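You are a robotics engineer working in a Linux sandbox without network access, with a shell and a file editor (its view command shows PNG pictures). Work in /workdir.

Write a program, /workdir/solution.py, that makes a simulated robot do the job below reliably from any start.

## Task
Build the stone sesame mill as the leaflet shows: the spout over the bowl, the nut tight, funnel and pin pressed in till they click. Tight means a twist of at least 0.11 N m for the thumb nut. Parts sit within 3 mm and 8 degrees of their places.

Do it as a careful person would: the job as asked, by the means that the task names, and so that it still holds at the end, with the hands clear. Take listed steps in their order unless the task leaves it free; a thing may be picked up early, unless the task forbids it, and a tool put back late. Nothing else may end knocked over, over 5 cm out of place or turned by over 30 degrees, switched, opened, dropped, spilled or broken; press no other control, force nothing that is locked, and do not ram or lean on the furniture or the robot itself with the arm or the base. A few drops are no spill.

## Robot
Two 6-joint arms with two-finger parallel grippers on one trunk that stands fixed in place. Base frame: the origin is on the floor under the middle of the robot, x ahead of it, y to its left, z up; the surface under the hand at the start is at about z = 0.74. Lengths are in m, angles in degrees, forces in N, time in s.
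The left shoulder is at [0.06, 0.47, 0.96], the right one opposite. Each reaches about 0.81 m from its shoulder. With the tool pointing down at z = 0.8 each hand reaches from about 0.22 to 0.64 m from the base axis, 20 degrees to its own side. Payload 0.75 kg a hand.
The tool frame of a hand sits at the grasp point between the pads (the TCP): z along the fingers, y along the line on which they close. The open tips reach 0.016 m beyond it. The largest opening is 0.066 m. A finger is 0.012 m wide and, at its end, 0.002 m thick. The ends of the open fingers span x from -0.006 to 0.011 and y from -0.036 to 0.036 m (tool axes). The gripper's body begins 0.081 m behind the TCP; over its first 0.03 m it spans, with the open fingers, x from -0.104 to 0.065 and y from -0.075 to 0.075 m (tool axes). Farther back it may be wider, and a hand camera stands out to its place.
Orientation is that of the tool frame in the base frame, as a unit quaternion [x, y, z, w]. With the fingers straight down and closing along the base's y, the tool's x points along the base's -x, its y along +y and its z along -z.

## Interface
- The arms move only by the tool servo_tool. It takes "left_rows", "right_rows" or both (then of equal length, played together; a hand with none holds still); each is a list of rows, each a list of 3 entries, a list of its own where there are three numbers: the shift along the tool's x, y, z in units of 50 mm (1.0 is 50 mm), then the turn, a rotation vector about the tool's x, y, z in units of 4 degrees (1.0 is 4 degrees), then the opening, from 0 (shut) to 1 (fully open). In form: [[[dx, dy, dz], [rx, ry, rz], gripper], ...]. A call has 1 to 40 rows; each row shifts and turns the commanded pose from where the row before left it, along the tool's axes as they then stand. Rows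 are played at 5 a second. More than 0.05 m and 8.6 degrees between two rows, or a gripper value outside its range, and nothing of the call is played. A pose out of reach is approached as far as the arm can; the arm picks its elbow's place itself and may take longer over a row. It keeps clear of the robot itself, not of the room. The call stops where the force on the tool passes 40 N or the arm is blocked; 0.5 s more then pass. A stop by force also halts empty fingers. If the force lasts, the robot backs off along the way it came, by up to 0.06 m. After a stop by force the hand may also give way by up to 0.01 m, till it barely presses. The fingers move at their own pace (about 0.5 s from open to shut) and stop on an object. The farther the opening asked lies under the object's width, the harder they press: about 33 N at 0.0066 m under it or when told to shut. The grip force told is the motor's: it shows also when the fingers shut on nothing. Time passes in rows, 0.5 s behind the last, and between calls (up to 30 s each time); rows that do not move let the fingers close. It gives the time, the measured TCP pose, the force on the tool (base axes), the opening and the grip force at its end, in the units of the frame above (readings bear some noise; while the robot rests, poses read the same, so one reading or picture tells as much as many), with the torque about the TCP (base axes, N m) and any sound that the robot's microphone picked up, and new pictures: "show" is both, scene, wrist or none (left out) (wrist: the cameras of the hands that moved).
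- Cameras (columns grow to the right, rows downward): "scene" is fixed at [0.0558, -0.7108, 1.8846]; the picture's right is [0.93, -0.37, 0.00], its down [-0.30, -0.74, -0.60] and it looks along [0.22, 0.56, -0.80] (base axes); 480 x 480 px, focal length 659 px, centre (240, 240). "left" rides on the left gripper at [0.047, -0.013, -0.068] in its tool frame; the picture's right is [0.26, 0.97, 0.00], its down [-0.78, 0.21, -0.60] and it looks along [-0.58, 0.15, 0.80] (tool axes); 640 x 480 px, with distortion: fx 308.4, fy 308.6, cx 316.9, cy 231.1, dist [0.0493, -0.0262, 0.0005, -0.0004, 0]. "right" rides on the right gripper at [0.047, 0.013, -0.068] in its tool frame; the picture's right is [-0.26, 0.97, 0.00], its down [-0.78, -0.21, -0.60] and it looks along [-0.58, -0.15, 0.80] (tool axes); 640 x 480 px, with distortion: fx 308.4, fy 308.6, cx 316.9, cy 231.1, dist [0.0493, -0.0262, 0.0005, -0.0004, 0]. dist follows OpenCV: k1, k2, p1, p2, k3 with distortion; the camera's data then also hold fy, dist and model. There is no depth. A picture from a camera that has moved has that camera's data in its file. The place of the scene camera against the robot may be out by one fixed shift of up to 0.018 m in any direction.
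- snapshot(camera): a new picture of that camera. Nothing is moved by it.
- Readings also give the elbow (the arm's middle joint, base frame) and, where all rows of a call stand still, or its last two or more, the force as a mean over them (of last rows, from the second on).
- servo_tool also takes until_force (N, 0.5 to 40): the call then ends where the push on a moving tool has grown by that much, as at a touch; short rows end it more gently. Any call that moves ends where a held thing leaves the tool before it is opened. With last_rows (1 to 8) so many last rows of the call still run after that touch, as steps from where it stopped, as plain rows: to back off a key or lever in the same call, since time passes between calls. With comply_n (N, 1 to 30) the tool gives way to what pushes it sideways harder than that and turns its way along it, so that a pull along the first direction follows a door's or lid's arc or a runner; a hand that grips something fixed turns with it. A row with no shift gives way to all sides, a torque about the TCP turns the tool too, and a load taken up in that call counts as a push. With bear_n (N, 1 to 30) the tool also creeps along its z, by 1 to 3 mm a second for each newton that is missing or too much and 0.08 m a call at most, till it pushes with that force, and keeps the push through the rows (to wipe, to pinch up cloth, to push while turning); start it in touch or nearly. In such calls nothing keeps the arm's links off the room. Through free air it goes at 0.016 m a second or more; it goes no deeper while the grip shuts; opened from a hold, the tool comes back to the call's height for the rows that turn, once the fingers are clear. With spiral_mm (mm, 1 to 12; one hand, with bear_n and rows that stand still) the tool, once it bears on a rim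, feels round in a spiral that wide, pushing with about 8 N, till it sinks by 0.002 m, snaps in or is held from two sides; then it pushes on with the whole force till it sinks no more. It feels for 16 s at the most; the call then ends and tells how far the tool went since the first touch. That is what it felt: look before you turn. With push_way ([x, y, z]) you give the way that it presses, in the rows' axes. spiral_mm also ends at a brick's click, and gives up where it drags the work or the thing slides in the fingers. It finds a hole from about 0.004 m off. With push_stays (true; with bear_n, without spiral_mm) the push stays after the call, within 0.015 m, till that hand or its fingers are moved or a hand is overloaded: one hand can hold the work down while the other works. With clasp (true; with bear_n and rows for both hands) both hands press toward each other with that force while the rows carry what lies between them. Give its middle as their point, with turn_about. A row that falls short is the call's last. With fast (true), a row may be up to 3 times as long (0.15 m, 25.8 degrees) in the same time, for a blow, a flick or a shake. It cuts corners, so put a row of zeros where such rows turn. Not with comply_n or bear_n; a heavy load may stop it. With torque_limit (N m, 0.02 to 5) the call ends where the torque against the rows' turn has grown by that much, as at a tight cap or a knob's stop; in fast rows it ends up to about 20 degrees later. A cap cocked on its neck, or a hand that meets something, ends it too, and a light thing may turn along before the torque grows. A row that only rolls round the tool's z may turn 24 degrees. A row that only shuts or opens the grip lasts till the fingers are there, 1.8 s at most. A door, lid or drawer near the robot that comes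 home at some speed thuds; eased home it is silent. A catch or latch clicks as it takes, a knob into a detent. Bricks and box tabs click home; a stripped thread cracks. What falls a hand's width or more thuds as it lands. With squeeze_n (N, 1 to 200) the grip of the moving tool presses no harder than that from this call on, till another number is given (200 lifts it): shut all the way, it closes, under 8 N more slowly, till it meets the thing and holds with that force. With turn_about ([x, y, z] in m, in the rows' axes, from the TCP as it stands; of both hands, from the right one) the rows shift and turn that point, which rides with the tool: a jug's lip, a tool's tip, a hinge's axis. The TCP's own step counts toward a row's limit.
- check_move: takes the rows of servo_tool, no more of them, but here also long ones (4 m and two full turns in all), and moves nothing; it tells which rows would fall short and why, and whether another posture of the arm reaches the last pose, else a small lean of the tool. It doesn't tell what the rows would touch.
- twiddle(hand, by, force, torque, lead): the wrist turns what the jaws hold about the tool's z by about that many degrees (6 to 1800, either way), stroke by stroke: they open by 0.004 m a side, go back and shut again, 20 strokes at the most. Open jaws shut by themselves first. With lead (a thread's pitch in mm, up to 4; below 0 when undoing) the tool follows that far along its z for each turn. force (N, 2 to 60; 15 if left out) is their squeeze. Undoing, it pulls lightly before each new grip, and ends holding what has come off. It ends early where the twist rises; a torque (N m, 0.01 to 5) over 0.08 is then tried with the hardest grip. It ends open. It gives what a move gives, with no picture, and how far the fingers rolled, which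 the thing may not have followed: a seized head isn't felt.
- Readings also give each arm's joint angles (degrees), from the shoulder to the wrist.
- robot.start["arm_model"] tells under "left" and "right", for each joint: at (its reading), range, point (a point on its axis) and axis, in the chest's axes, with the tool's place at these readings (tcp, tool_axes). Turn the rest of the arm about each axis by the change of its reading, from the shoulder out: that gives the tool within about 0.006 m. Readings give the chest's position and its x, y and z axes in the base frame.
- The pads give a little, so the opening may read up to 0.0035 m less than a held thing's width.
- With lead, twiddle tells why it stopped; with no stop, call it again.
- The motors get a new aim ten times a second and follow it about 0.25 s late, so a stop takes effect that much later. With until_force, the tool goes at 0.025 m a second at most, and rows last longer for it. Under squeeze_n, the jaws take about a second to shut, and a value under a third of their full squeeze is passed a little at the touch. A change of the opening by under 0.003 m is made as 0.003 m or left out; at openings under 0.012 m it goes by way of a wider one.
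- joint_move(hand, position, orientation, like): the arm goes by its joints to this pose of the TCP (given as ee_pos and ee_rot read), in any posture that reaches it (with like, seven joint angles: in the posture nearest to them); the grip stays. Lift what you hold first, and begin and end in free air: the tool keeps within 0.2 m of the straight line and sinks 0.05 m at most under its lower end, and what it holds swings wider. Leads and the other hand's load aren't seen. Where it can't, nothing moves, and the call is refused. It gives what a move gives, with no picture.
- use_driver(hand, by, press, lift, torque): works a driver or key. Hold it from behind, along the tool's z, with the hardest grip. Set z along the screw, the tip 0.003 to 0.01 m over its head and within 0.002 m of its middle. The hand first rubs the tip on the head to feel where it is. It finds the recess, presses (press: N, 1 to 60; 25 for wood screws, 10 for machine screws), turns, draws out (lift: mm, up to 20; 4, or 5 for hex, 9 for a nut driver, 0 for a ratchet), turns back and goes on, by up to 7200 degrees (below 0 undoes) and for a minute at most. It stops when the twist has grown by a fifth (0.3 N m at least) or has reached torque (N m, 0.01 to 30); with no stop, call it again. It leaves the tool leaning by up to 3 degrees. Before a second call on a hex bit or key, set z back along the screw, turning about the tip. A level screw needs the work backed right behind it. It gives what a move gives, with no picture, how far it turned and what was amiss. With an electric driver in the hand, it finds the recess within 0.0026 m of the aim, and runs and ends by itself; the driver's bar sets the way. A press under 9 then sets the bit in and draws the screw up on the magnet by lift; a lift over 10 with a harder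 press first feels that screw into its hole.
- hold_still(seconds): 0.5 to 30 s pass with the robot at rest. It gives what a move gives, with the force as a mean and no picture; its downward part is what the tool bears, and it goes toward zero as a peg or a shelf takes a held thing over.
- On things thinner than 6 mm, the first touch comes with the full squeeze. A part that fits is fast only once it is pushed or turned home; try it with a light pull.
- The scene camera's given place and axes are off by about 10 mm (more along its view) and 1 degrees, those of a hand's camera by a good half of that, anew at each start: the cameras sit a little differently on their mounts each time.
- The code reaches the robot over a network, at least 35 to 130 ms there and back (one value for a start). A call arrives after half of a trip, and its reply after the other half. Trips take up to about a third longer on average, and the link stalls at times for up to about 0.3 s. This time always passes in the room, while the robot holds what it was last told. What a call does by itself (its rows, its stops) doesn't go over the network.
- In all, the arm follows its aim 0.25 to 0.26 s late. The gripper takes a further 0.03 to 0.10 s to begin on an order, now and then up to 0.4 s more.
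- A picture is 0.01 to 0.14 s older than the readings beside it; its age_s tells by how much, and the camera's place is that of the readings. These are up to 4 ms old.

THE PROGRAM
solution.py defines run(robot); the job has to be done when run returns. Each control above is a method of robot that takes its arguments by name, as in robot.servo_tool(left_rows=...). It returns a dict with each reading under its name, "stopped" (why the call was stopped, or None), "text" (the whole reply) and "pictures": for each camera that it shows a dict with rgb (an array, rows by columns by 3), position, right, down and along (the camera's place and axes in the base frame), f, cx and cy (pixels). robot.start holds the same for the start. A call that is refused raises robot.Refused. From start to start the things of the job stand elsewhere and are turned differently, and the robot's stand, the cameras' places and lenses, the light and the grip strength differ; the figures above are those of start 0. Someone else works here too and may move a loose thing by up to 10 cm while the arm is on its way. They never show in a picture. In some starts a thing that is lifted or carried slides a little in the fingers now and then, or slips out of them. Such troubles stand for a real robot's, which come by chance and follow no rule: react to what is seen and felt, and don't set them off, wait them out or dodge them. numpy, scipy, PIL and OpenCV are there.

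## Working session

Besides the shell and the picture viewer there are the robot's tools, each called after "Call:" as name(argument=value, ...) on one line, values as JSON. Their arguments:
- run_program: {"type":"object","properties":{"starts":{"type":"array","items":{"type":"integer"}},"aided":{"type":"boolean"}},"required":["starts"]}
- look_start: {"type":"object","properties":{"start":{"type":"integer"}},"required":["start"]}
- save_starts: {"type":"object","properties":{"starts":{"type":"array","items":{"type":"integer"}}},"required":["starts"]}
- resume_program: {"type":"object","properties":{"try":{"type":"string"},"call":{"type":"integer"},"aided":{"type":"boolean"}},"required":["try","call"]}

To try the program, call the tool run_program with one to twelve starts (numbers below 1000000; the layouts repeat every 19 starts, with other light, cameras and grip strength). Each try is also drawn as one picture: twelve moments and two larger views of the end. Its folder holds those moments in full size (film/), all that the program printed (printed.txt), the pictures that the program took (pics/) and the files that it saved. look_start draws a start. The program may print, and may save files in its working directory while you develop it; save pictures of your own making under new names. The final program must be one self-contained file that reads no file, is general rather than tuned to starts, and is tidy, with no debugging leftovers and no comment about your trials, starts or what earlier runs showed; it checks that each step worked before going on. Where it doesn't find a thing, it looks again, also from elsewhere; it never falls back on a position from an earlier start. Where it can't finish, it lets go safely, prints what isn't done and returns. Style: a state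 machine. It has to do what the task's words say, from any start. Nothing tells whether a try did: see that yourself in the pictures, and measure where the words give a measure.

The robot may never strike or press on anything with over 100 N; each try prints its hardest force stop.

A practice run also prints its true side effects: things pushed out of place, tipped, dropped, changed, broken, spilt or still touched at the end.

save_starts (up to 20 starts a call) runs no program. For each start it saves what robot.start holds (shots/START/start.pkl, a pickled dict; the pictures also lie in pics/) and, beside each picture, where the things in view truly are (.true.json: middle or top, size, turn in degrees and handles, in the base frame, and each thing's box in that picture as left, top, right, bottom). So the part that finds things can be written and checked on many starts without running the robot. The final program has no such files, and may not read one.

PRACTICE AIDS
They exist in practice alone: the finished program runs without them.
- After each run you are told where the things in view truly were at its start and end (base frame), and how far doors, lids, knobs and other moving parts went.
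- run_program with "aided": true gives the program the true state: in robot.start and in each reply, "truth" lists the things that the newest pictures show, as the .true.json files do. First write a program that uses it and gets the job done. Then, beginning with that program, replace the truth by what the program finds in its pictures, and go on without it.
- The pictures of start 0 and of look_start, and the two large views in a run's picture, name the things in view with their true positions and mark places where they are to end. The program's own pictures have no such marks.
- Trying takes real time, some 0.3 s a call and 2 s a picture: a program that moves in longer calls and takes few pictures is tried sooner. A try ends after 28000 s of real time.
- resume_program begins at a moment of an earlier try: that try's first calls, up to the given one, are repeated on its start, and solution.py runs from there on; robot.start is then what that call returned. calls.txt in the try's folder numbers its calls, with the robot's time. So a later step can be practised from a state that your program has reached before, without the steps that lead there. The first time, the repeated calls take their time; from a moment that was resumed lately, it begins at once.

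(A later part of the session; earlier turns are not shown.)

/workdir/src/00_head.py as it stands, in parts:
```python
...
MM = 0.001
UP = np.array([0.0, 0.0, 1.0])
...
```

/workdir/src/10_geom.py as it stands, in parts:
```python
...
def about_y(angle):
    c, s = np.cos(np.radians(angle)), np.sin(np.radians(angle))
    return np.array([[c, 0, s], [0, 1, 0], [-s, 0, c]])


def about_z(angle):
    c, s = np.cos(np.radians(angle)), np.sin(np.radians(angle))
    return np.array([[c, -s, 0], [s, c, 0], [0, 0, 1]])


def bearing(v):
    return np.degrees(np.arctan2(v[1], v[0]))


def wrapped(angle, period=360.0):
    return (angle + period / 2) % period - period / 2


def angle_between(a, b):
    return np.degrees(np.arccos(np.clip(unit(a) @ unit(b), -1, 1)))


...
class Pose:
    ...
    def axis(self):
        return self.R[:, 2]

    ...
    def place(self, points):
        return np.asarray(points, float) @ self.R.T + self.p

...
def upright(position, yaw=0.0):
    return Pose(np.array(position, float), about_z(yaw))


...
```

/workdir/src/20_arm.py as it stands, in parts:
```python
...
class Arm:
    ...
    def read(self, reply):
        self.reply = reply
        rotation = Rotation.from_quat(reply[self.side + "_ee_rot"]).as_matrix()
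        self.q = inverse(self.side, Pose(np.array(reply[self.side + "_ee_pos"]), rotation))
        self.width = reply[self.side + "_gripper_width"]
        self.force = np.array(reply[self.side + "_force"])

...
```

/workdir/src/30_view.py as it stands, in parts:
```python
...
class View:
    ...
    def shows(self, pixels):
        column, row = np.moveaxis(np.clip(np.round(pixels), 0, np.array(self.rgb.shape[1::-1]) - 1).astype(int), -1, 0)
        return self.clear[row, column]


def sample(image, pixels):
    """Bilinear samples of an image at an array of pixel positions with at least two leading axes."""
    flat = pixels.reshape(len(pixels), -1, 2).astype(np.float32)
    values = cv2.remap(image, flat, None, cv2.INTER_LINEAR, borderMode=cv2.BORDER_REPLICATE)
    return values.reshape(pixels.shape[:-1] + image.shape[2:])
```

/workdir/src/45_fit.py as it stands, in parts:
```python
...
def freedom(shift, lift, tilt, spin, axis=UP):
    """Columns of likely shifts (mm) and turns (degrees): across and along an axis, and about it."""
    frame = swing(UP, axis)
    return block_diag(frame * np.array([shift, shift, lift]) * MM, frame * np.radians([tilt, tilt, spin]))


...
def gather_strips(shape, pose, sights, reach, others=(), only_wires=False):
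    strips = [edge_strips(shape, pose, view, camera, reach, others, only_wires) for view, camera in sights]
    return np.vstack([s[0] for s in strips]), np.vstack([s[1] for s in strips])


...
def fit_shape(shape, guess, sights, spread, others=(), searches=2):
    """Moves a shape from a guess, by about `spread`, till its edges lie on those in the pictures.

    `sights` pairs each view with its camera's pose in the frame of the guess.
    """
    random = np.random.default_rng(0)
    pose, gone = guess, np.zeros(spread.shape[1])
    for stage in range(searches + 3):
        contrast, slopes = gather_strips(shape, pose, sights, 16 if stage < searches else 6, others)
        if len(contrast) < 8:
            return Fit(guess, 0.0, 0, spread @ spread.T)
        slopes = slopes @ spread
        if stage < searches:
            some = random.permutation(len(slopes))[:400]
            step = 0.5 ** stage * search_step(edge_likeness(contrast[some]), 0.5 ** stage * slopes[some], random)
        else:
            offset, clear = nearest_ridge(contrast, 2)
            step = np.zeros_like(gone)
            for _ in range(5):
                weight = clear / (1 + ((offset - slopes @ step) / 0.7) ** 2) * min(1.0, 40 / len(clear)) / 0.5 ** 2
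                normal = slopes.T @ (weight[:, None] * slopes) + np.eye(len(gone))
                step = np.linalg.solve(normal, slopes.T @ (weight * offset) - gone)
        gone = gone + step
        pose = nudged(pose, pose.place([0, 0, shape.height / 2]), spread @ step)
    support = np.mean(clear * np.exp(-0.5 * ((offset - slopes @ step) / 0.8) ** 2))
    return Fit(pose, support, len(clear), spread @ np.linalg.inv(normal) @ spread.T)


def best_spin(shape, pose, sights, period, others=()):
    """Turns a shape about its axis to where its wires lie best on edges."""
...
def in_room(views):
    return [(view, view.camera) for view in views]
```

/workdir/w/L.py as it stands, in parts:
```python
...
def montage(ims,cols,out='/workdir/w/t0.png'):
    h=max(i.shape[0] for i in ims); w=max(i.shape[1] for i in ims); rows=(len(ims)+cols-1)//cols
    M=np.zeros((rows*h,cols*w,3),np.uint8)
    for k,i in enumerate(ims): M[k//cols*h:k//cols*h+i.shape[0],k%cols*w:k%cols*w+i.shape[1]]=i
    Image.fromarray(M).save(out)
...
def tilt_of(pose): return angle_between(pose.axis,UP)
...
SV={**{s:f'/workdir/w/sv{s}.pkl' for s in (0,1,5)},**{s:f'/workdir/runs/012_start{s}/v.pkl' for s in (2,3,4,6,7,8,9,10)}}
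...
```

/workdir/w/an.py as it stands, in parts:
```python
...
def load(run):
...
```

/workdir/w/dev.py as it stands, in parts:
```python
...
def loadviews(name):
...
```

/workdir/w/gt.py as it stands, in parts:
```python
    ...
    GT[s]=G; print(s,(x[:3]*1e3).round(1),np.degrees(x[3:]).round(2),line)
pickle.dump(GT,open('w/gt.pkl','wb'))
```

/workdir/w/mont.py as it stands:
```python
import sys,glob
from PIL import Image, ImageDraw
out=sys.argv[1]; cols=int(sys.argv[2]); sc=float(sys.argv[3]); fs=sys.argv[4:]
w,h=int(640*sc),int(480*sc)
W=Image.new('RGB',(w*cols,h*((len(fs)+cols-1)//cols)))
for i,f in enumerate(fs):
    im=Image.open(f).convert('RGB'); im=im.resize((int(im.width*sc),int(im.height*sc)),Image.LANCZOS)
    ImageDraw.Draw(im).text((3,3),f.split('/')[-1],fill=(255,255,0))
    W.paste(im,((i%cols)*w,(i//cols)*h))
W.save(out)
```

View /workdir/w/t0.png

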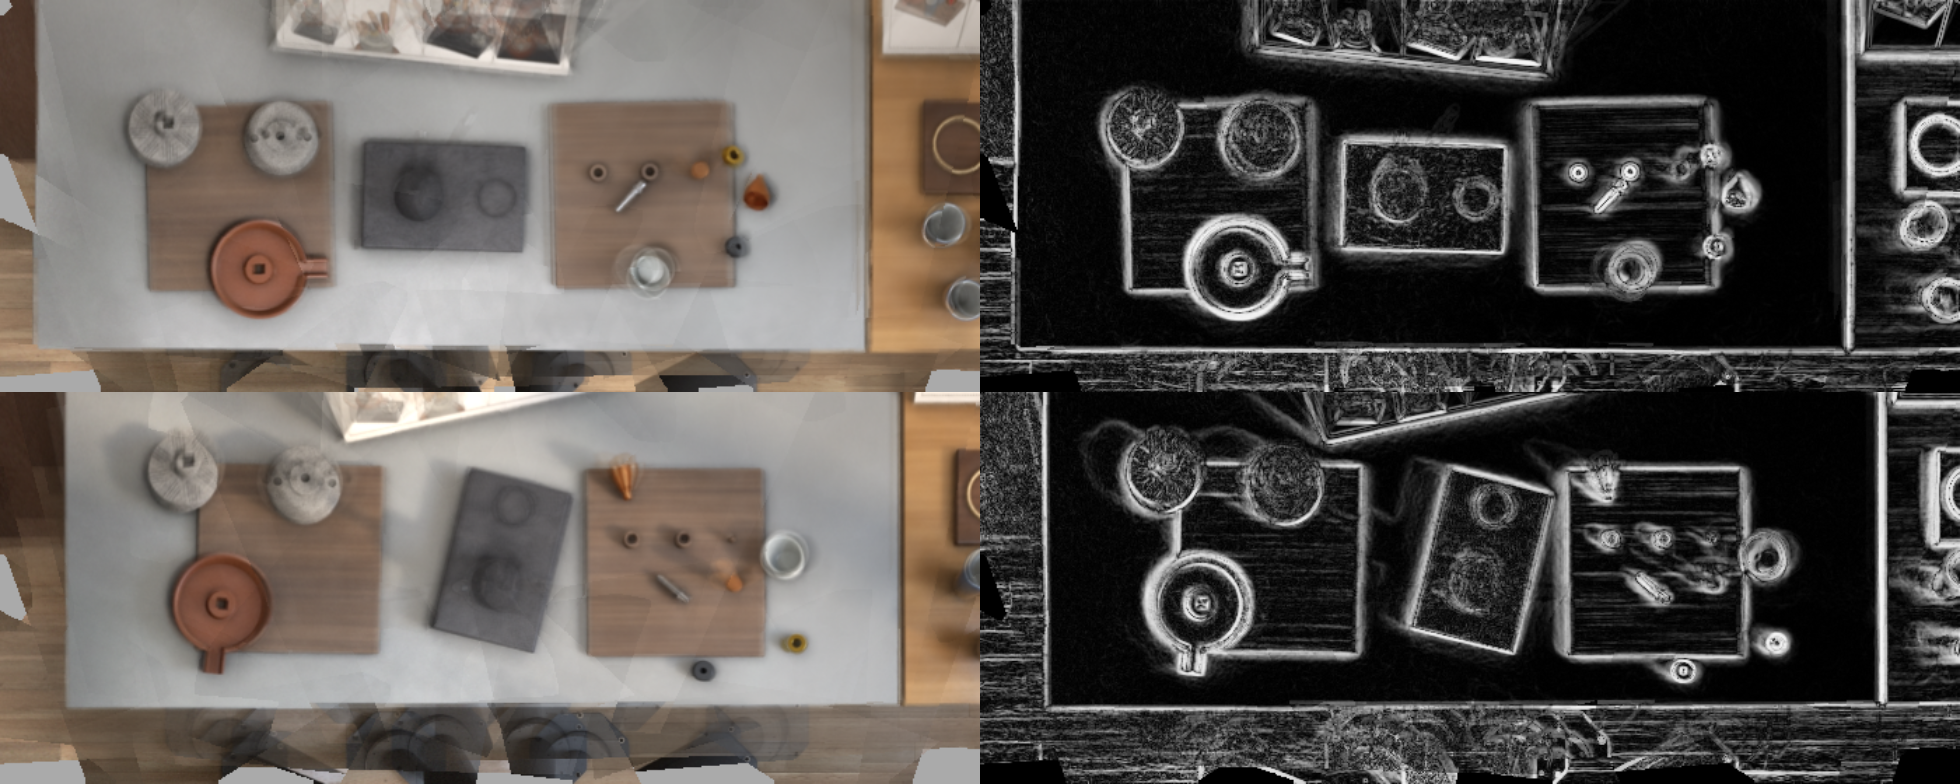

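```bash
cd /workdir; cat > src/50_find.py <<'E'
# ---------------------------------------------------------------- finding things on the table

AREA_CORNER, AREA_SIZE, CELL = np.array([0.17, -0.72]), np.array([0.64, 1.44]), 2 * MM


def area_spots(cell, height):
    axes = (AREA_CORNER[k] + cell * np.arange(round(AREA_SIZE[k] / cell)) for k in (0, 1))
    return np.stack(np.meshgrid(*axes, height, indexing="ij"), -1)[:, :, 0]


def cells_of(points):
    cells = np.round((np.asarray(points)[..., :2] - AREA_CORNER) / CELL)
    return tuple(np.moveaxis(np.clip(cells, 0, np.round(AREA_SIZE / CELL) - 1).astype(int), -1, 0))


def on_slab(kind, pose, points, margin=0.0):
    """Which points lie over the rectangle of a board or of the base."""
    corners, local = kind.shape.wires[:4, 0, :2], pose.local(points)[..., :2]
    return ((local > corners.min(0) - margin) & (local < corners.max(0) + margin)).all(-1)


def log_tones(rgb):
    red, green, blue = np.moveaxis(np.log(np.asarray(rgb, np.float32) + 4), -1, 0)
    return np.stack([red - green, green - blue, (red + green + blue) / 3], -1)


def table_tones(view):
    """Tones at a grid of spots on the table's plane that the view shows."""
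    local = view.camera.local(area_spots(8 * MM, TABLE_TOP)[10:64, 15:150].reshape(-1, 3))
    pixels = view.pixels(local)
    return log_tones(sample(view.rgb, pixels[None])[0][view.shows(pixels) & (local[:, 2] > 0.05)])


def colour_cast(views):
    """A camera's tone of the grey table, which is the brightest and least brown large surface."""
    tones = np.vstack([table_tones(view) for view in views])
    plain = tones @ [-3, -3, 1]
    return np.median(tones[plain > np.percentile(plain, 65)], 0)


def white_of(view):
    tones, cast = table_tones(view), view.arm.cast
    grey = tones[np.abs(tones[:, :2] - cast[:2]).max(1) < 0.05, 2]
    return np.r_[cast[:2], np.percentile(grey, 60) if len(grey) > 60 else cast[2]].astype(np.float32)


def tone_density(tones, tone):
    mean, spread = np.float32(tone)
    return (1 + (((tones - mean) / spread) ** 2).sum(-1) / 5) ** -4 / spread.prod()


class Mosaic:
    """Several views laid on one level plane: their tones, and the edges on which they agree."""

    def __init__(self, views, level, cell):
        self.cell, self.spots = cell, area_spots(cell, level).astype(np.float32)
        size = self.spots.shape[:2]
        total, self.tones = np.zeros(size, np.float32), np.zeros((*size, 3), np.float32)
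        self.edges = np.zeros((2, *size), np.float32)
        for view in views:
            camera = view.camera
            local = (self.spots - np.float32(camera.p)) @ np.float32(camera.R)
            pixels = view.pixels(local)
            shown = cv2.erode(np.uint8(view.shows(pixels) & (local[..., 2] > 0.05)), np.ones((5, 5), np.uint8))
            weight = shown * np.float32((camera.p[2] - level) ** 2 / np.einsum("ijk,ijk->ij", local, local)) ** 2
            tones = log_tones(sample(cv2.GaussianBlur(view.rgb, (0, 0), 400 * cell), pixels)) - white_of(view)
            dx, dy = (cv2.Sobel(tones, -1, *order, scale=0.25) for order in ((0, 1), (1, 0)))
            xx, yy, xy = (np.einsum("ijk,ijk->ij", a, b) for a, b in ((dx, dx), (dy, dy), (dx, dy)))
            self.edges += weight * np.array([xx - yy, 2 * xy]) / (xx + yy + 0.1 ** 2)
            self.tones += weight[..., None] * tones
            total += weight
        self.seen = total > 0.05
        self.edges /= total + 0.05
        self.tones /= total[..., None] + 1e-6

    def chance(self, tone, boards):
        """How likely each cell has this tone rather than that of the ground there or of some coloured part."""
        wood = np.full(self.seen.shape, 0.0 if boards else 0.5, np.float32)
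        for kind, pose in boards.items():
            wood += 0.5 * on_slab(kind, pose, self.spots, 5 * MM) + 0.5 * on_slab(kind, pose, self.spots, -5 * MM)
        rivals = [(wood + 0.02, WOOD_TONE), (np.abs(1.02 - wood), TABLE_TONE)]
        rivals += [(0.5, kind.tone) for kind in (pan, collar, funnel, grip)]
        own = tone_density(self.tones, tone)
        rest = sum(share * tone_density(self.tones, other) for share, other in rivals if other is not tone)
        return np.float32(own / (own + rest + 2) * self.seen)

    def match(self, chance, points, tangents):
        """For every cell: how well edges and tone there fit a thing with this outline from above."""
        half = int(np.abs(points[:, :2]).max() / self.cell) + 2
        cells = np.round(points[:, :2] / self.cell).astype(np.int32) + half
        doubled = 2 * np.arctan2(tangents[:, 0], -tangents[:, 1])
        agreement = 0
        for edges, part in zip(self.edges, (np.cos(doubled), np.sin(doubled))):
            kernel = np.zeros((2 * half + 1,) * 2, np.float32)
            np.add.at(kernel, tuple(cells.T), part / (len(cells) + 20))
            agreement = agreement + cv2.filter2D(edges, -1, kernel, borderType=cv2.BORDER_CONSTANT)
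        inside = cv2.fillConvexPoly(np.zeros_like(kernel), cv2.convexHull(cells[:, ::-1].copy()), 1)
        tone = cv2.filter2D(chance, -1, inside / inside.sum(), borderType=cv2.BORDER_CONSTANT)
        return np.maximum(agreement + 0.05, 0) * tone


def resting(kind, rotation, x, y):
    """The pose of a thing that is turned so and rests, on table or board, with its middle over x, y."""
    (r, z), axis = kind.shape.outline.T, rotation[:, 2]
    lowest = (z * axis[2] - r * np.hypot(axis[0], axis[1])).min() if kind in LOOSE else 4 * MM
    foot = np.array([x, y, 0]) - axis * [1, 1, 0] * kind.shape.height / 2
    return Pose(foot + UP * (TABLE_TOP + 4 * MM - lowest), rotation)


def attitudes(kind, tilts):
    if kind in FIXED:
        return [about_z(yaw) for yaw in range(0, kind.period, 4)]
    return [about_z(heading) @ about_y(tilt) for tilt in tilts
            for heading in range(0, 360, 360 if tilt % 180 == 0 else 60 if tilt < 50 else 20)]


def middle_of(kind, pose):
    return pose.place([0, 0, kind.shape.height / 2])


def showing(views, point, most):
    """The views that show a point from nearest."""
    local = [(view, view.camera.local(point)) for view in views]
    near = [(np.linalg.norm(p), n) for n, (view, p) in enumerate(local) if p[2] > 0.03 and view.shows(view.pixels(p))]
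    return [views[n] for distance, n in sorted(near)[:most] if distance < 0.5]


def fit_resting(kind, guess, sights, others=()):
    """Fits a loose thing about where a guess puts its middle, trying the ways in which it may rest there."""
    def attempt(pose, sights, searches):
        level = abs(pose.axis[2]) > 0.9995
        tilt = 0.5 if level else min(9.0, 0.2 / kind.shape.radius)
        fit = fit_shape(kind.shape, pose, sights, freedom(3, 3.5, tilt, 2 if kind.period else tilt), others, searches)
        return replace(fit, support=fit.support * (1.0 if level or kind.tilts[0] else 0.9))

    x, y, _ = middle_of(kind, guess)
    poses = [resting(kind, rotation, x, y) for rotation in attitudes(kind, kind.tilts)]
    rough = sorted((attempt(pose, sights[:2], 1) for pose in poses), key=lambda fit: -fit.support)
    best = max((attempt(pose, sights, 2) for pose in [guess, poses[0]] + [fit.pose for fit in rough[:3]]),
               key=lambda fit: fit.support)
    if kind.period:
        return attempt(best_spin(kind.shape, best.pose, sights, kind.period, others), sights, 1)
    return best


class Finder:
    """Looks for things in a set of views. `boards` holds the poses of the boards as far as they are known."""

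    def __init__(self, views, boards):
        self.views, self.boards, self.mosaics = views, boards, {}

    def mosaic(self, level, cell):
        level = round(level / 0.008 - 0.5) * 0.008 + 0.004
        if (level, cell) not in self.mosaics:
            self.mosaics[level, cell] = Mosaic(self.views, level, cell)
        return self.mosaics[level, cell]

    def guesses(self, kind, allowed):
        """The likeliest poses of a thing with their scores, at places apart from each other."""
        cell = CELL if kind in LOOSE and kind.shape.radius < 0.04 else 2 * CELL
        rotations = attitudes(kind, [tilt for tilt in kind.tilts if tilt == 0 or 60 < tilt < 100])
        best, which, chances = 0, 0, {}
        for number, rotation in enumerate(rotations):
            pose = resting(kind, rotation, 0, 0)
            points, tangents, _ = kind.shape.edges(pose.local([0, 0.001, 1.1]), cell)
            points, tangents = pose.place(points), tangents @ rotation.T
            mosaic = self.mosaic(np.median(points[:, 2]), cell)
            if mosaic not in chances:
                chances[mosaic] = mosaic.chance(kind.tone, {} if kind in FIXED else self.boards)
            score = mosaic.match(chances[mosaic], points, tangents)
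            best, which = np.maximum(best, score), np.where(score > best, number, which)
        best = best * allowed[cells_of(mosaic.spots)]
        peaks = np.argwhere((best == ndimage.maximum_filter(best, int(0.04 / cell))) & (best > max(0.02, 0.5 * best.max())))
        peaks = sorted(map(tuple, peaks), key=lambda peak: -best[peak])[:3]
        return [(resting(kind, rotations[which[peak]], *mosaic.spots[peak][:2]), best[peak]) for peak in peaks]

    def settle(self, kind, guess):
        if kind in LOOSE:
            return fit_resting(kind, guess, in_room(showing(self.views, middle_of(kind, guess), 4)))
        fits = [fit_shape(kind.shape, guess @ upright([0, 0, 0], yaw), in_room(self.views), freedom(4, 2, 0.2, 2))
                for yaw in ([0] if kind is base else range(0, kind.period, 90))]
        return max(fits, key=lambda fit: fit.support)

    def find(self, kind, allowed):
        """The fit of a thing whose middle lies in the allowed cells of the area, or None."""
        fits = [(self.settle(kind, guess), score) for guess, score in self.guesses(kind, allowed)]
        self.log[:] = [(middle_of(kind, f.pose).round(3).tolist(), round(float(s), 3), round(float(f.support), 2), round(float(f.support * s ** 0.5), 3)) for f, s in fits]  # DEV
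        fits = [(fit.support * score ** 0.5, fit) for fit, score in fits]
        merit, fit = max(fits, key=lambda entry: entry[0], default=(0.0, None))
        return fit if merit > 0.05 else None

    log = []  # DEV


E
sed -i 's/    for stage in range(searches + 3):/    for stage in range(searches + (2 if searches == 1 else 3)):/' src/45_fit.py
sed -i 's/        contrast, slopes = gather_strips(shape, pose, sights, 16 if stage < searches else 6, others)/&/; s/    return np.vstack(\[s\[0\] for s in strips\]), np.vstack(\[s\[1\] for s in strips\])/    return np.vstack([np.zeros((0, 2 * reach + 1))] + [s[0] for s in strips]), np.vstack([np.zeros((0, 6))] + [s[1] for s in strips])/' src/45_fit.py
cat > src/55_scene.py <<'E'
# ---------------------------------------------------------------- what stands where

def disc(radius):
    return cv2.getStructuringElement(cv2.MORPH_ELLIPSE, (2 * round(radius / CELL) + 1,) * 2)


class Scene:
    """The poses of the things, the extent of the table and the height of whatever else stands about."""

    def __init__(self):
        self.poses = {}
        self.spots = area_spots(CELL, TABLE_TOP)
        self.table = np.ones(self.spots.shape[:2], bool)
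        self.clutter = np.zeros(self.spots.shape[:2], np.float32)

    @property
    def boards(self):
        return {kind: self.poses[kind] for kind in (fittings_board, stone_board) if kind in self.poses}

    def distances(self, point):
        return np.linalg.norm(self.spots[..., :2] - point[:2], axis=-1)

    def map_table(self, mosaic):
        """The table is the hull of the largest stretch of plain grey."""
        plain = (mosaic.chance(TABLE_TONE, {}) > 0.5) & (np.hypot(*mosaic.edges) < 0.3)
        labels, _ = ndimage.label(cv2.morphologyEx(np.uint8(plain), cv2.MORPH_OPEN, disc(4 * MM)))
        sizes = np.bincount(labels.ravel())[1:]
        cells = np.argwhere(np.isin(labels, 1 + np.flatnonzero(sizes > 0.15 * sizes.max())))
        hull = cv2.fillConvexPoly(np.zeros(plain.shape, np.uint8), cv2.convexHull(np.int32(cells[:, ::-1])), 1)
        self.table = cv2.dilate(hull, disc(6 * MM)) > 0

    def map_clutter(self, marks):
        """Raises a cone under each crowded surface mark that lies higher than any loose part."""
        marks = marks[(marks[:, 2] > 0.805) & (marks[:, 2] < 1.05) & (marks[:, 0] > 0.3)
                      & (np.linalg.norm(marks[:, :2] - self.poses[base].p[:2], axis=1) > 0.06)]
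        marks = marks[(np.linalg.norm(marks[:, None] - marks, axis=-1) < 0.03).sum(1) > 5]
        coarse = area_spots(4 * CELL, TABLE_TOP)
        heights = np.zeros(coarse.shape[:2])
        for mark in marks:
            heights = np.maximum(heights, mark[2] + 0.02 - 1.35 * np.linalg.norm(coarse[..., :2] - mark[:2], axis=-1))
        self.clutter = np.float32(cv2.resize(heights, self.table.shape[::-1]))
        beside = (cv2.dilate(np.uint8(self.table), disc(15 * MM)) == 0) & (self.spots[..., 0] > 0.28)
        self.clutter[beside] = np.maximum(self.clutter[beside], 0.81)

    def room_for(self, kind):
        """The cells in which the middle of a thing may lie, given where the others are."""
        allowed = self.table & (self.clutter < TABLE_TOP + 0.015)
        for other, pose in self.poses.items():
            if other is not kind and other in FIXED and (kind in FIXED or other is base):
                allowed &= ~on_slab(other, pose, self.spots, 0.05 if kind in FIXED else 0.0)
            elif other is not kind and other in LOOSE and kind in LOOSE:
                allowed &= self.distances(middle_of(other, pose)) > other.shape.radius + 0.5 * kind.shape.radius
        return allowed


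E
cat > w/det.py <<'E'
exec(open('w/L.py').read())
GT=pickle.load(open('w/gt.pkl','rb')); ims=[]
for s in map(int,sys.argv[1:]):
    arms,V,D=loadviews(SV[s]); V=V[:18]
    for a in arms.values(): a.cast=colour_cast([v for v in V if v.arm is a])
    sc=Scene(); F=Finder(V,{}); t0=time.time(); line=''; sc.map_table(F.mosaic(.74,CELL))
    for k in FIXED+LOOSE:
        S=next(n for n in GT[s] if globals()[n] is k.shape); g=Pose(*GT[s][S]); t=time.time(); F.boards=sc.boards
        f=F.find(k,sc.room_for(k))
        if f is None: print(s,k.name,'NONE',Finder.log); continue
        sc.poses[k]=f.pose; d=np.linalg.norm(middle_of(k,f.pose)-middle_of(k,g))*1e3; a=angle_between(f.pose.axis,g.axis); y=wrapped(bearing(g.R.T@f.pose.R[:,0]),k.period) if k.period else 0
        if k is base: sc.map_clutter(D['points'])
        line+=' %s %.2f'%(S[:4],max(l[-1] for l in Finder.log))
        if d>2.5 or a>6 or abs(y)>6: print('  ',s,k.name,'d %.1f a %.1f y %.1f'%(d,a,y),'tilt %.0f/%.0f'%(tilt_of(f.pose),tilt_of(g)),middle_of(k,g).round(3),Finder.log if d>2.5 or a>20 else '')
        elif len(Finder.log)>1: line+='[%.2f]'%sorted(l[-1] for l in Finder.log)[-2]
    print(s,'%.0fs'%(time.time()-t0),line,flush=True)
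    m=F.mosaic(.74,CELL); t=m.tones; g=t[...,2]-(t[...,0]-t[...,1])/3; rgb=np.clip(170*np.exp(np.dstack([g+t[...,0],g,g-t[...,1]])),0,255); rgb[~sc.table,2]=255; rgb[sc.clutter>.745,1]=0
    ims.append(np.uint8(rgb[::-1,::-1][::2,::2]))
montage(ims,3,f'w/t{sys.argv[1]}.png')
E
export OMP_NUM_THREADS=1 OPENBLAS_NUM_THREADS=1; (python3 w/det.py 0 1 2 3 4 5 > w/o1.txt 2>&1 &); python3 w/det.py 6 7 8 9 10; sleep 28; cat w/o1.txt; python3 w/mont.py w/t.png 1 1.4 w/t0.png w/t6.png
```

```text
   6 handle pin d 687.5 a 129.0 y 0.0 tilt 90/96 [ 0.468 -0.263  0.758] [([0.569, 0.417, 0.749], 0.17, 0.2, 0.082), ([0.615, 0.489, 0.757], 0.161, 0.16, 0.065), ([0.314, -0.592, 0.746], 0.147, 0.21, 0.079)]
6 21s  BASE 0.32[0.17] FITT 0.30[0.10] STON 0.22[0.10] PAN 0.34 RUNN 0.29[0.14] BED 0.24 BOWL 0.45 FUNN 0.13[0.09] GRIP 0.34 COLL 0.35 NUT 0.50 PIN 0.08
   7 thumb nut d 4.0 a 8.8 y 0.0 tilt 59/51 [ 0.396 -0.351  0.752] [([0.395, -0.351, 0.755], 0.382, 0.44, 0.273), ([0.238, -0.109, 0.748], 0.305, 0.4, 0.218), ([0.238, 0.114, 0.746], 0.252, 0.37, 0.188)]
   7 handle pin d 2.6 a 5.8 y 0.0 tilt 88/94 [ 0.469 -0.2    0.754] [([0.469, -0.2, 0.757], 0.193, 0.34, 0.148), ([0.37, -0.349, 0.749], 0.162, 0.2, 0.082), ([0.241, 0.115, 0.745], 0.159, 0.26, 0.102)]
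7 19s  BASE 0.29[0.17] FITT 0.27 STON 0.24[0.14] PAN 0.45 RUNN 0.38[0.19] BED 0.30 BOWL 0.54 FUNN 0.25 GRIP 0.39 COLL 0.23 NUT 0.27 PIN 0.15
   8 handle pin d 523.4 a 16.7 y 0.0 tilt 86/96 [ 0.455 -0.367  0.755] [([0.239, 0.109, 0.742], 0.164, 0.23, 0.095), ([0.241, -0.151, 0.757], 0.156, 0.2, 0.078), ([0.239, -0.087, 0.742], 0.155, 0.2, 0.078)]
8 18s  BASE 0.31[0.20] FITT 0.29 STON 0.31[0.14] PAN 0.41 RUNN 0.40[0.21] BED 0.36 BOWL 0.49 FUNN 0.30 GRIP 0.31 COLL 0.29 NUT 0.28[0.25] PIN 0.10
9 18s  BASE 0.29[0.18] FITT 0.32[0.10] STON 0.29[0.15] PAN 0.39 RUNN 0.35 BED 0.21 BOWL 0.47 FUNN 0.32 GRIP 0.42 COLL 0.34 NUT 0.40[0.24] PIN 0.12[0.08]
   10 handle pin d 3.4 a 2.2 y 0.0 tilt 92/94 [ 0.367 -0.256  0.758] [([0.371, -0.256, 0.759], 0.144, 0.24, 0.091), ([0.411, 0.496, 0.751], 0.129, 0.2, 0.072), ([0.782, 0.654, 0.758], 0.109, 0.27, 0.09)]
10 17s  BASE 0.26[0.17] FITT 0.21 STON 0.26[0.13] PAN 0.36 RUNN 0.37[0.24] BED 0.40 BOWL 0.37 FUNN 0.17 GRIP 0.26 COLL 0.24 NUT 0.23[0.12] PIN 0.09
   0 funnel d 21.4 a 110.3 y 0.0 tilt 67/71 [ 0.614 -0.077  0.753] [([0.598, -0.067, 0.762], 0.124, 0.21, 0.073)]
   0 thumb nut d 0.7 a 6.8 y 0.0 tilt 7/0 [ 0.464 -0.38   0.746] 
0 21s  BASE 0.29[0.19] FITT 0.25[0.09] STON 0.23[0.16] PAN 0.42 RUNN 0.33[0.20] BED 0.31 BOWL 0.59 FUNN 0.07 GRIP 0.37 COLL 0.34 NUT 0.35 PIN 0.12[0.10]
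1 19s  BASE 0.33[0.20] FITT 0.32[0.10] STON 0.29[0.15] PAN 0.31 RUNN 0.32[0.10] BED 0.19 BOWL 0.58 FUNN 0.18 GRIP 0.44 COLL 0.32 NUT 0.50 PIN 0.13[0.06]
   2 funnel d 23.2 a 42.4 y 0.0 tilt 64/71 [ 0.583 -0.154  0.761] [([0.606, -0.154, 0.757], 0.17, 0.26, 0.108)]
2 19s  BASE 0.32[0.20] FITT 0.30[0.10] STON 0.26[0.14] PAN 0.39 RUNN 0.32[0.17] BED 0.29 BOWL 0.37 FUNN 0.11 GRIP 0.39 COLL 0.25 NUT 0.32[0.13] PIN 0.15[0.07]
   3 handle pin d 278.6 a 132.4 y 0.0 tilt 89/97 [ 0.378 -0.286  0.758] [([0.377, -0.287, 0.756], 0.183, 0.26, 0.113), ([0.194, -0.077, 0.755], 0.179, 0.28, 0.117), ([0.188, 0.103, 0.745], 0.156, 0.23, 0.09)]
3 18s  BASE 0.31[0.19] FITT 0.26[0.10] STON 0.30 PAN 0.44 RUNN 0.34[0.17] BED 0.29 BOWL 0.43 FUNN 0.29 GRIP 0.37 COLL 0.24 NUT 0.37[0.24] PIN 0.12
   4 handle pin d 5.4 a 2.2 y 0.0 tilt 97/95 [ 0.411 -0.152  0.755] [([0.564, 0.506, 0.751], 0.233, 0.12, 0.06), ([0.412, -0.152, 0.749], 0.203, 0.29, 0.13), ([0.628, 0.562, 0.752], 0.169, 0.12, 0.051)]
4 17s  BASE 0.30[0.17] FITT 0.30 STON 0.20[0.09] PAN 0.38 RUNN 0.27 BED 0.15[0.03] BOWL 0.41 FUNN 0.29 GRIP 0.38 COLL 0.21 NUT 0.35[0.24] PIN 0.13
   5 funnel d 15.6 a 108.9 y 0.0 tilt 74/71 [ 0.3   -0.015  0.754] [([0.314, -0.011, 0.748], 0.144, 0.23, 0.087)]
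   5 handle pin d 355.8 a 140.9 y 0.0 tilt 87/95 [ 0.439 -0.157  0.757] [([0.245, 0.141, 0.75], 0.174, 0.22, 0.091), ([0.245, 0.112, 0.749], 0.142, 0.17, 0.063), ([0.479, 0.525, 0.754], 0.141, 0.16, 0.062)]
5 19s  BASE 0.29[0.19] FITT 0.28[0.08] STON 0.29 PAN 0.36 RUNN 0.28[0.14] BED 0.23 BOWL 0.29 FUNN 0.09 GRIP 0.34 COLL 0.27 NUT 0.46[0.31] PIN 0.09
```

View /workdir/w/t.png

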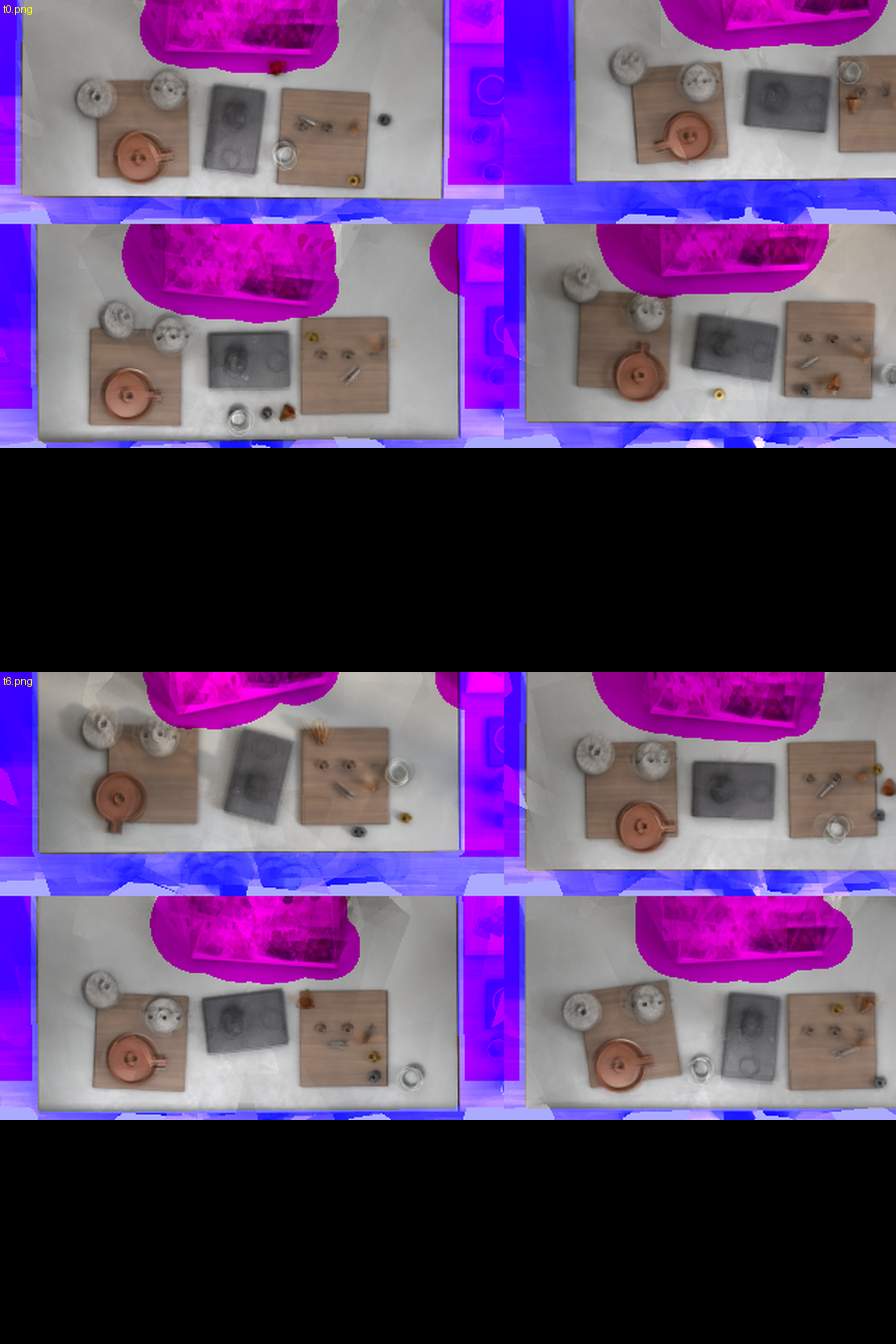

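```bash
cd /workdir; ls; wc -l src/*.py w/*.py; cat src/00_head.py src/10_geom.py src/20_arm.py
```

```text
pics
runs
shots
solution.py
src
start0
w
   23 src/00_head.py
  117 src/10_geom.py
   87 src/20_arm.py
   82 src/30_view.py
  115 src/35_calib.py
   96 src/40_shape.py
   69 src/42_parts.py
  129 src/45_fit.py
  194 src/50_find.py
   55 src/55_scene.py
   66 w/L.py
   27 w/an.py
   36 w/an2.py
   36 w/an3.py
   67 w/ba.py
   18 w/cal007.py
   36 w/design.py
   19 w/det.py
   34 w/dev.py
   11 w/e1.py
   29 w/e2.py
   28 w/gt.py
  102 w/lib0.py
   10 w/mont.py
    9 w/t.py
   12 w/t2.py
 1507 total
"""Builds the stone sesame mill.

Lengths are in metres and angles in degrees. Poses are in the robot's base frame
unless a name says otherwise.
"""
import itertools
from dataclasses import dataclass, field, replace
from functools import cached_property

import cv2
import numpy as np
from scipy import ndimage
from scipy.linalg import block_diag
from scipy.spatial.transform import Rotation

MM = 0.001
UP = np.array([0.0, 0.0, 1.0])


class Trouble(Exception):
    """A step did not go as planned; the state machine decides what follows."""


# ---------------------------------------------------------------- geometry

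def unit(v):
    v = np.asarray(v, float)
    return v / np.maximum(np.linalg.norm(v, axis=-1, keepdims=True), 1e-12)


def turn(rotation_vector):
    return cv2.Rodrigues(np.radians(np.asarray(rotation_vector, float)))[0]


def turn_of(matrix):
    return Rotation.from_matrix(matrix).as_rotvec(degrees=True)


def about_y(angle):
    c, s = np.cos(np.radians(angle)), np.sin(np.radians(angle))
    return np.array([[c, 0, s], [0, 1, 0], [-s, 0, c]])


def about_z(angle):
    c, s = np.cos(np.radians(angle)), np.sin(np.radians(angle))
    return np.array([[c, -s, 0], [s, c, 0], [0, 0, 1]])


def bearing(v):
    return np.degrees(np.arctan2(v[1], v[0]))


def wrapped(angle, period=360.0):
    return (angle + period / 2) % period - period / 2


def angle_between(a, b):
    return np.degrees(np.arccos(np.clip(unit(a) @ unit(b), -1, 1)))


def swing(a, b):
    """The shortest rotation that takes direction a to direction b."""
    axis = np.cross(a, b)
    if np.linalg.norm(axis) < 1e-9:
        axis = np.cross(a, [0.6, 0.8, 0.0])
    return turn(unit(axis) * angle_between(a, b))


@dataclass(frozen=True)
class Pose:
    p: np.ndarray
    R: np.ndarray

    def __matmul__(self, other):
        return Pose(self.p + self.R @ other.p, self.R @ other.R)

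    @property
    def axis(self):
        return self.R[:, 2]

    def inverse(self):
        return Pose(-self.R.T @ self.p, self.R.T)

    def place(self, points):
        return np.asarray(points, float) @ self.R.T + self.p

    def local(self, points):
        return (np.asarray(points, float) - self.p) @ self.R

    def moved(self, shift):
        return Pose(self.p + shift, self.R)

    def turned(self, rotation, pivot):
        return Pose(pivot + rotation @ (self.p - pivot), rotation @ self.R)

    def toward(self, other, share):
        return Pose(self.p + share * (other.p - self.p), turn(share * turn_of(other.R @ self.R.T)) @ self.R)


def upright(position, yaw=0.0):
    return Pose(np.array(position, float), about_z(yaw))


def leaning(heading, lean):
    """Tool axes whose fingers lean from straight down toward a heading, the camera behind them."""
    return about_z(heading) @ about_y(180.0 - lean)


# ---------------------------------------------------------------- arm kinematics
# Joint vectors: waist, upper arm from upright, elbow bend, forearm roll, wrist pitch, wrist roll.

SHOULDER = {"left": np.array([0.06, 0.47, 0.96]), "right": np.array([0.06, -0.47, 0.96])}
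UPPER_ARM, FOREARM, HAND = 0.3059, 0.3000, 0.1997
JOINT_LOW = np.array([-120.0, -70.0, 17.0, -160.0, 14.0, -168.0])
JOINT_HIGH = np.array([120.0, 78.0, 158.0, 160.0, 120.0, 168.0])


def forward(side, q):
    waist = about_z(q[0])
    upper, lower = waist @ about_y(q[1]), waist @ about_y(q[1] + q[2])
    tool = lower @ about_z(q[3]) @ about_y(q[4]) @ about_z(q[5])
    return Pose(SHOULDER[side] + UPPER_ARM * upper[:, 2] + FOREARM * lower[:, 2] + HAND * tool[:, 2], tool)


def inverse(side, pose):
    wrist = pose.p - HAND * pose.axis - SHOULDER[side]
    bend = np.arccos(np.clip((wrist @ wrist - UPPER_ARM ** 2 - FOREARM ** 2) / (2 * UPPER_ARM * FOREARM), -1, 1))
    lift = (np.arctan2(np.hypot(wrist[0], wrist[1]), wrist[2])
            - np.arctan2(FOREARM * np.sin(bend), UPPER_ARM + FOREARM * np.cos(bend)))
    waist = bearing(wrist)
    rest = (about_z(waist) @ about_y(np.degrees(lift + bend))).T @ pose.R
    return np.r_[waist, np.degrees([lift, bend, np.arctan2(rest[1, 2], rest[0, 2]),
                                    np.arccos(np.clip(rest[2, 2], -1, 1)), np.arctan2(rest[2, 1], -rest[2, 0])])]


def joint_margin(q):
    """Degrees to the nearest limit, singular wrist or stretched elbow."""
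    return min((q - JOINT_LOW).min(), (JOINT_HIGH - q).min())


# ---------------------------------------------------------------- one arm

FULL_OPENING = 0.066
CAMERA_PLACE = {"left": np.array([0.0475, -0.0126, -0.0678]), "right": np.array([0.0475, 0.0126, -0.0678])}
SAG = np.array([0.0, 0.9, 0.4, 0.0, 0.0, 0.0])


def camera_axes(picture):
    axes = np.array([picture["right"], picture["down"], picture["along"]]).T
    return Rotation.from_matrix(axes).as_matrix()


class Arm:
    """Moves one arm in true coordinates.

    `errors` holds six joint offsets, the camera's shift (mm) and turn on its mount, and
    the shoulder's shift (mm). `aim` is the commanded joint vector, `q` the one read.
    """

    def __init__(self, robot, side):
        self.robot, self.side = robot, side
        self.errors = np.zeros(15)
        self.opening = FULL_OPENING
        self.read(robot.start)
        self.aim = self.q.copy()
        picture, tool = robot.start["pictures"][side], forward(side, self.q)
        self.mount = Pose(CAMERA_PLACE[side], tool.R.T @ camera_axes(picture))
        self.picture_shift = picture["position"] - tool.place(self.mount.p)

    def read(self, reply):
        self.reply = reply
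        rotation = Rotation.from_quat(reply[self.side + "_ee_rot"]).as_matrix()
        self.q = inverse(self.side, Pose(np.array(reply[self.side + "_ee_pos"]), rotation))
        self.width = reply[self.side + "_gripper_width"]
        self.force = np.array(reply[self.side + "_force"])

    def tool_at(self, q, errors=None):
        errors = self.errors if errors is None else errors
        return forward(self.side, q + errors[:6]).moved(errors[12:] * MM)

    def camera_mount(self, errors=None):
        errors = self.errors if errors is None else errors
        return Pose(self.mount.p + errors[6:9] * MM, turn(errors[9:12]) @ self.mount.R)

    def joints_for(self, pose):
        return inverse(self.side, pose.moved(-self.errors[12:] * MM)) - self.errors[:6]

    @property
    def pose(self):
        return self.tool_at(self.q)

    def snapshot(self):
        return View(self, self.robot.snapshot(camera=self.side)["pictures"][self.side])

    def play(self, postures, opening=None, rest=0, **options):
        """Sends one row for each joint vector, then `rest` rows that stand still."""
        if opening is not None:
            self.opening = float(np.clip(opening, 0.0, FULL_OPENING))
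        postures = list(postures) + [postures[-1] if len(postures) else self.aim] * rest
        for first in range(0, len(postures), 40):
            batch = postures[first:first + 40]
            poses = [forward(self.side, q) for q in [self.aim] + batch]
            steps = [a.inverse() @ b for a, b in zip(poses, poses[1:])]
            rows = [[(s.p / 0.05).tolist(), (turn_of(s.R) / 4).tolist(), self.opening / FULL_OPENING] for s in steps]
            self.read(self.robot.servo_tool(**{self.side + "_rows": rows}, **options))
            self.aim = batch[-1].copy()
            if self.reply["stopped"] or "out of reach" in self.reply["text"]:
                self.aim = self.q - SAG
                return False
        return True

    def between(self, start, goal, pace=1.0):
        """Joint vectors on the straight way in joint space, close enough together to be rows."""
        for count in itertools.count(1):
            postures = [start + (goal - start) * k / count for k in range(count + 1)]
            poses = [forward(self.side, q) for q in postures]
            if all(np.linalg.norm(b.p - a.p) < 0.045 * pace and np.linalg.norm(turn_of(a.R.T @ b.R)) < 8.0 * pace
                   for a, b in zip(poses, poses[1:])):
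                return postures[1:]

    def anchor(self):
        """Makes the commanded pose known again after a call that changed it."""
        pose = forward(self.side, self.aim)
        self.read(self.robot.joint_move(hand=self.side, position=pose.p.tolist(),
                                        orientation=Rotation.from_matrix(pose.R).as_quat().tolist()))
```

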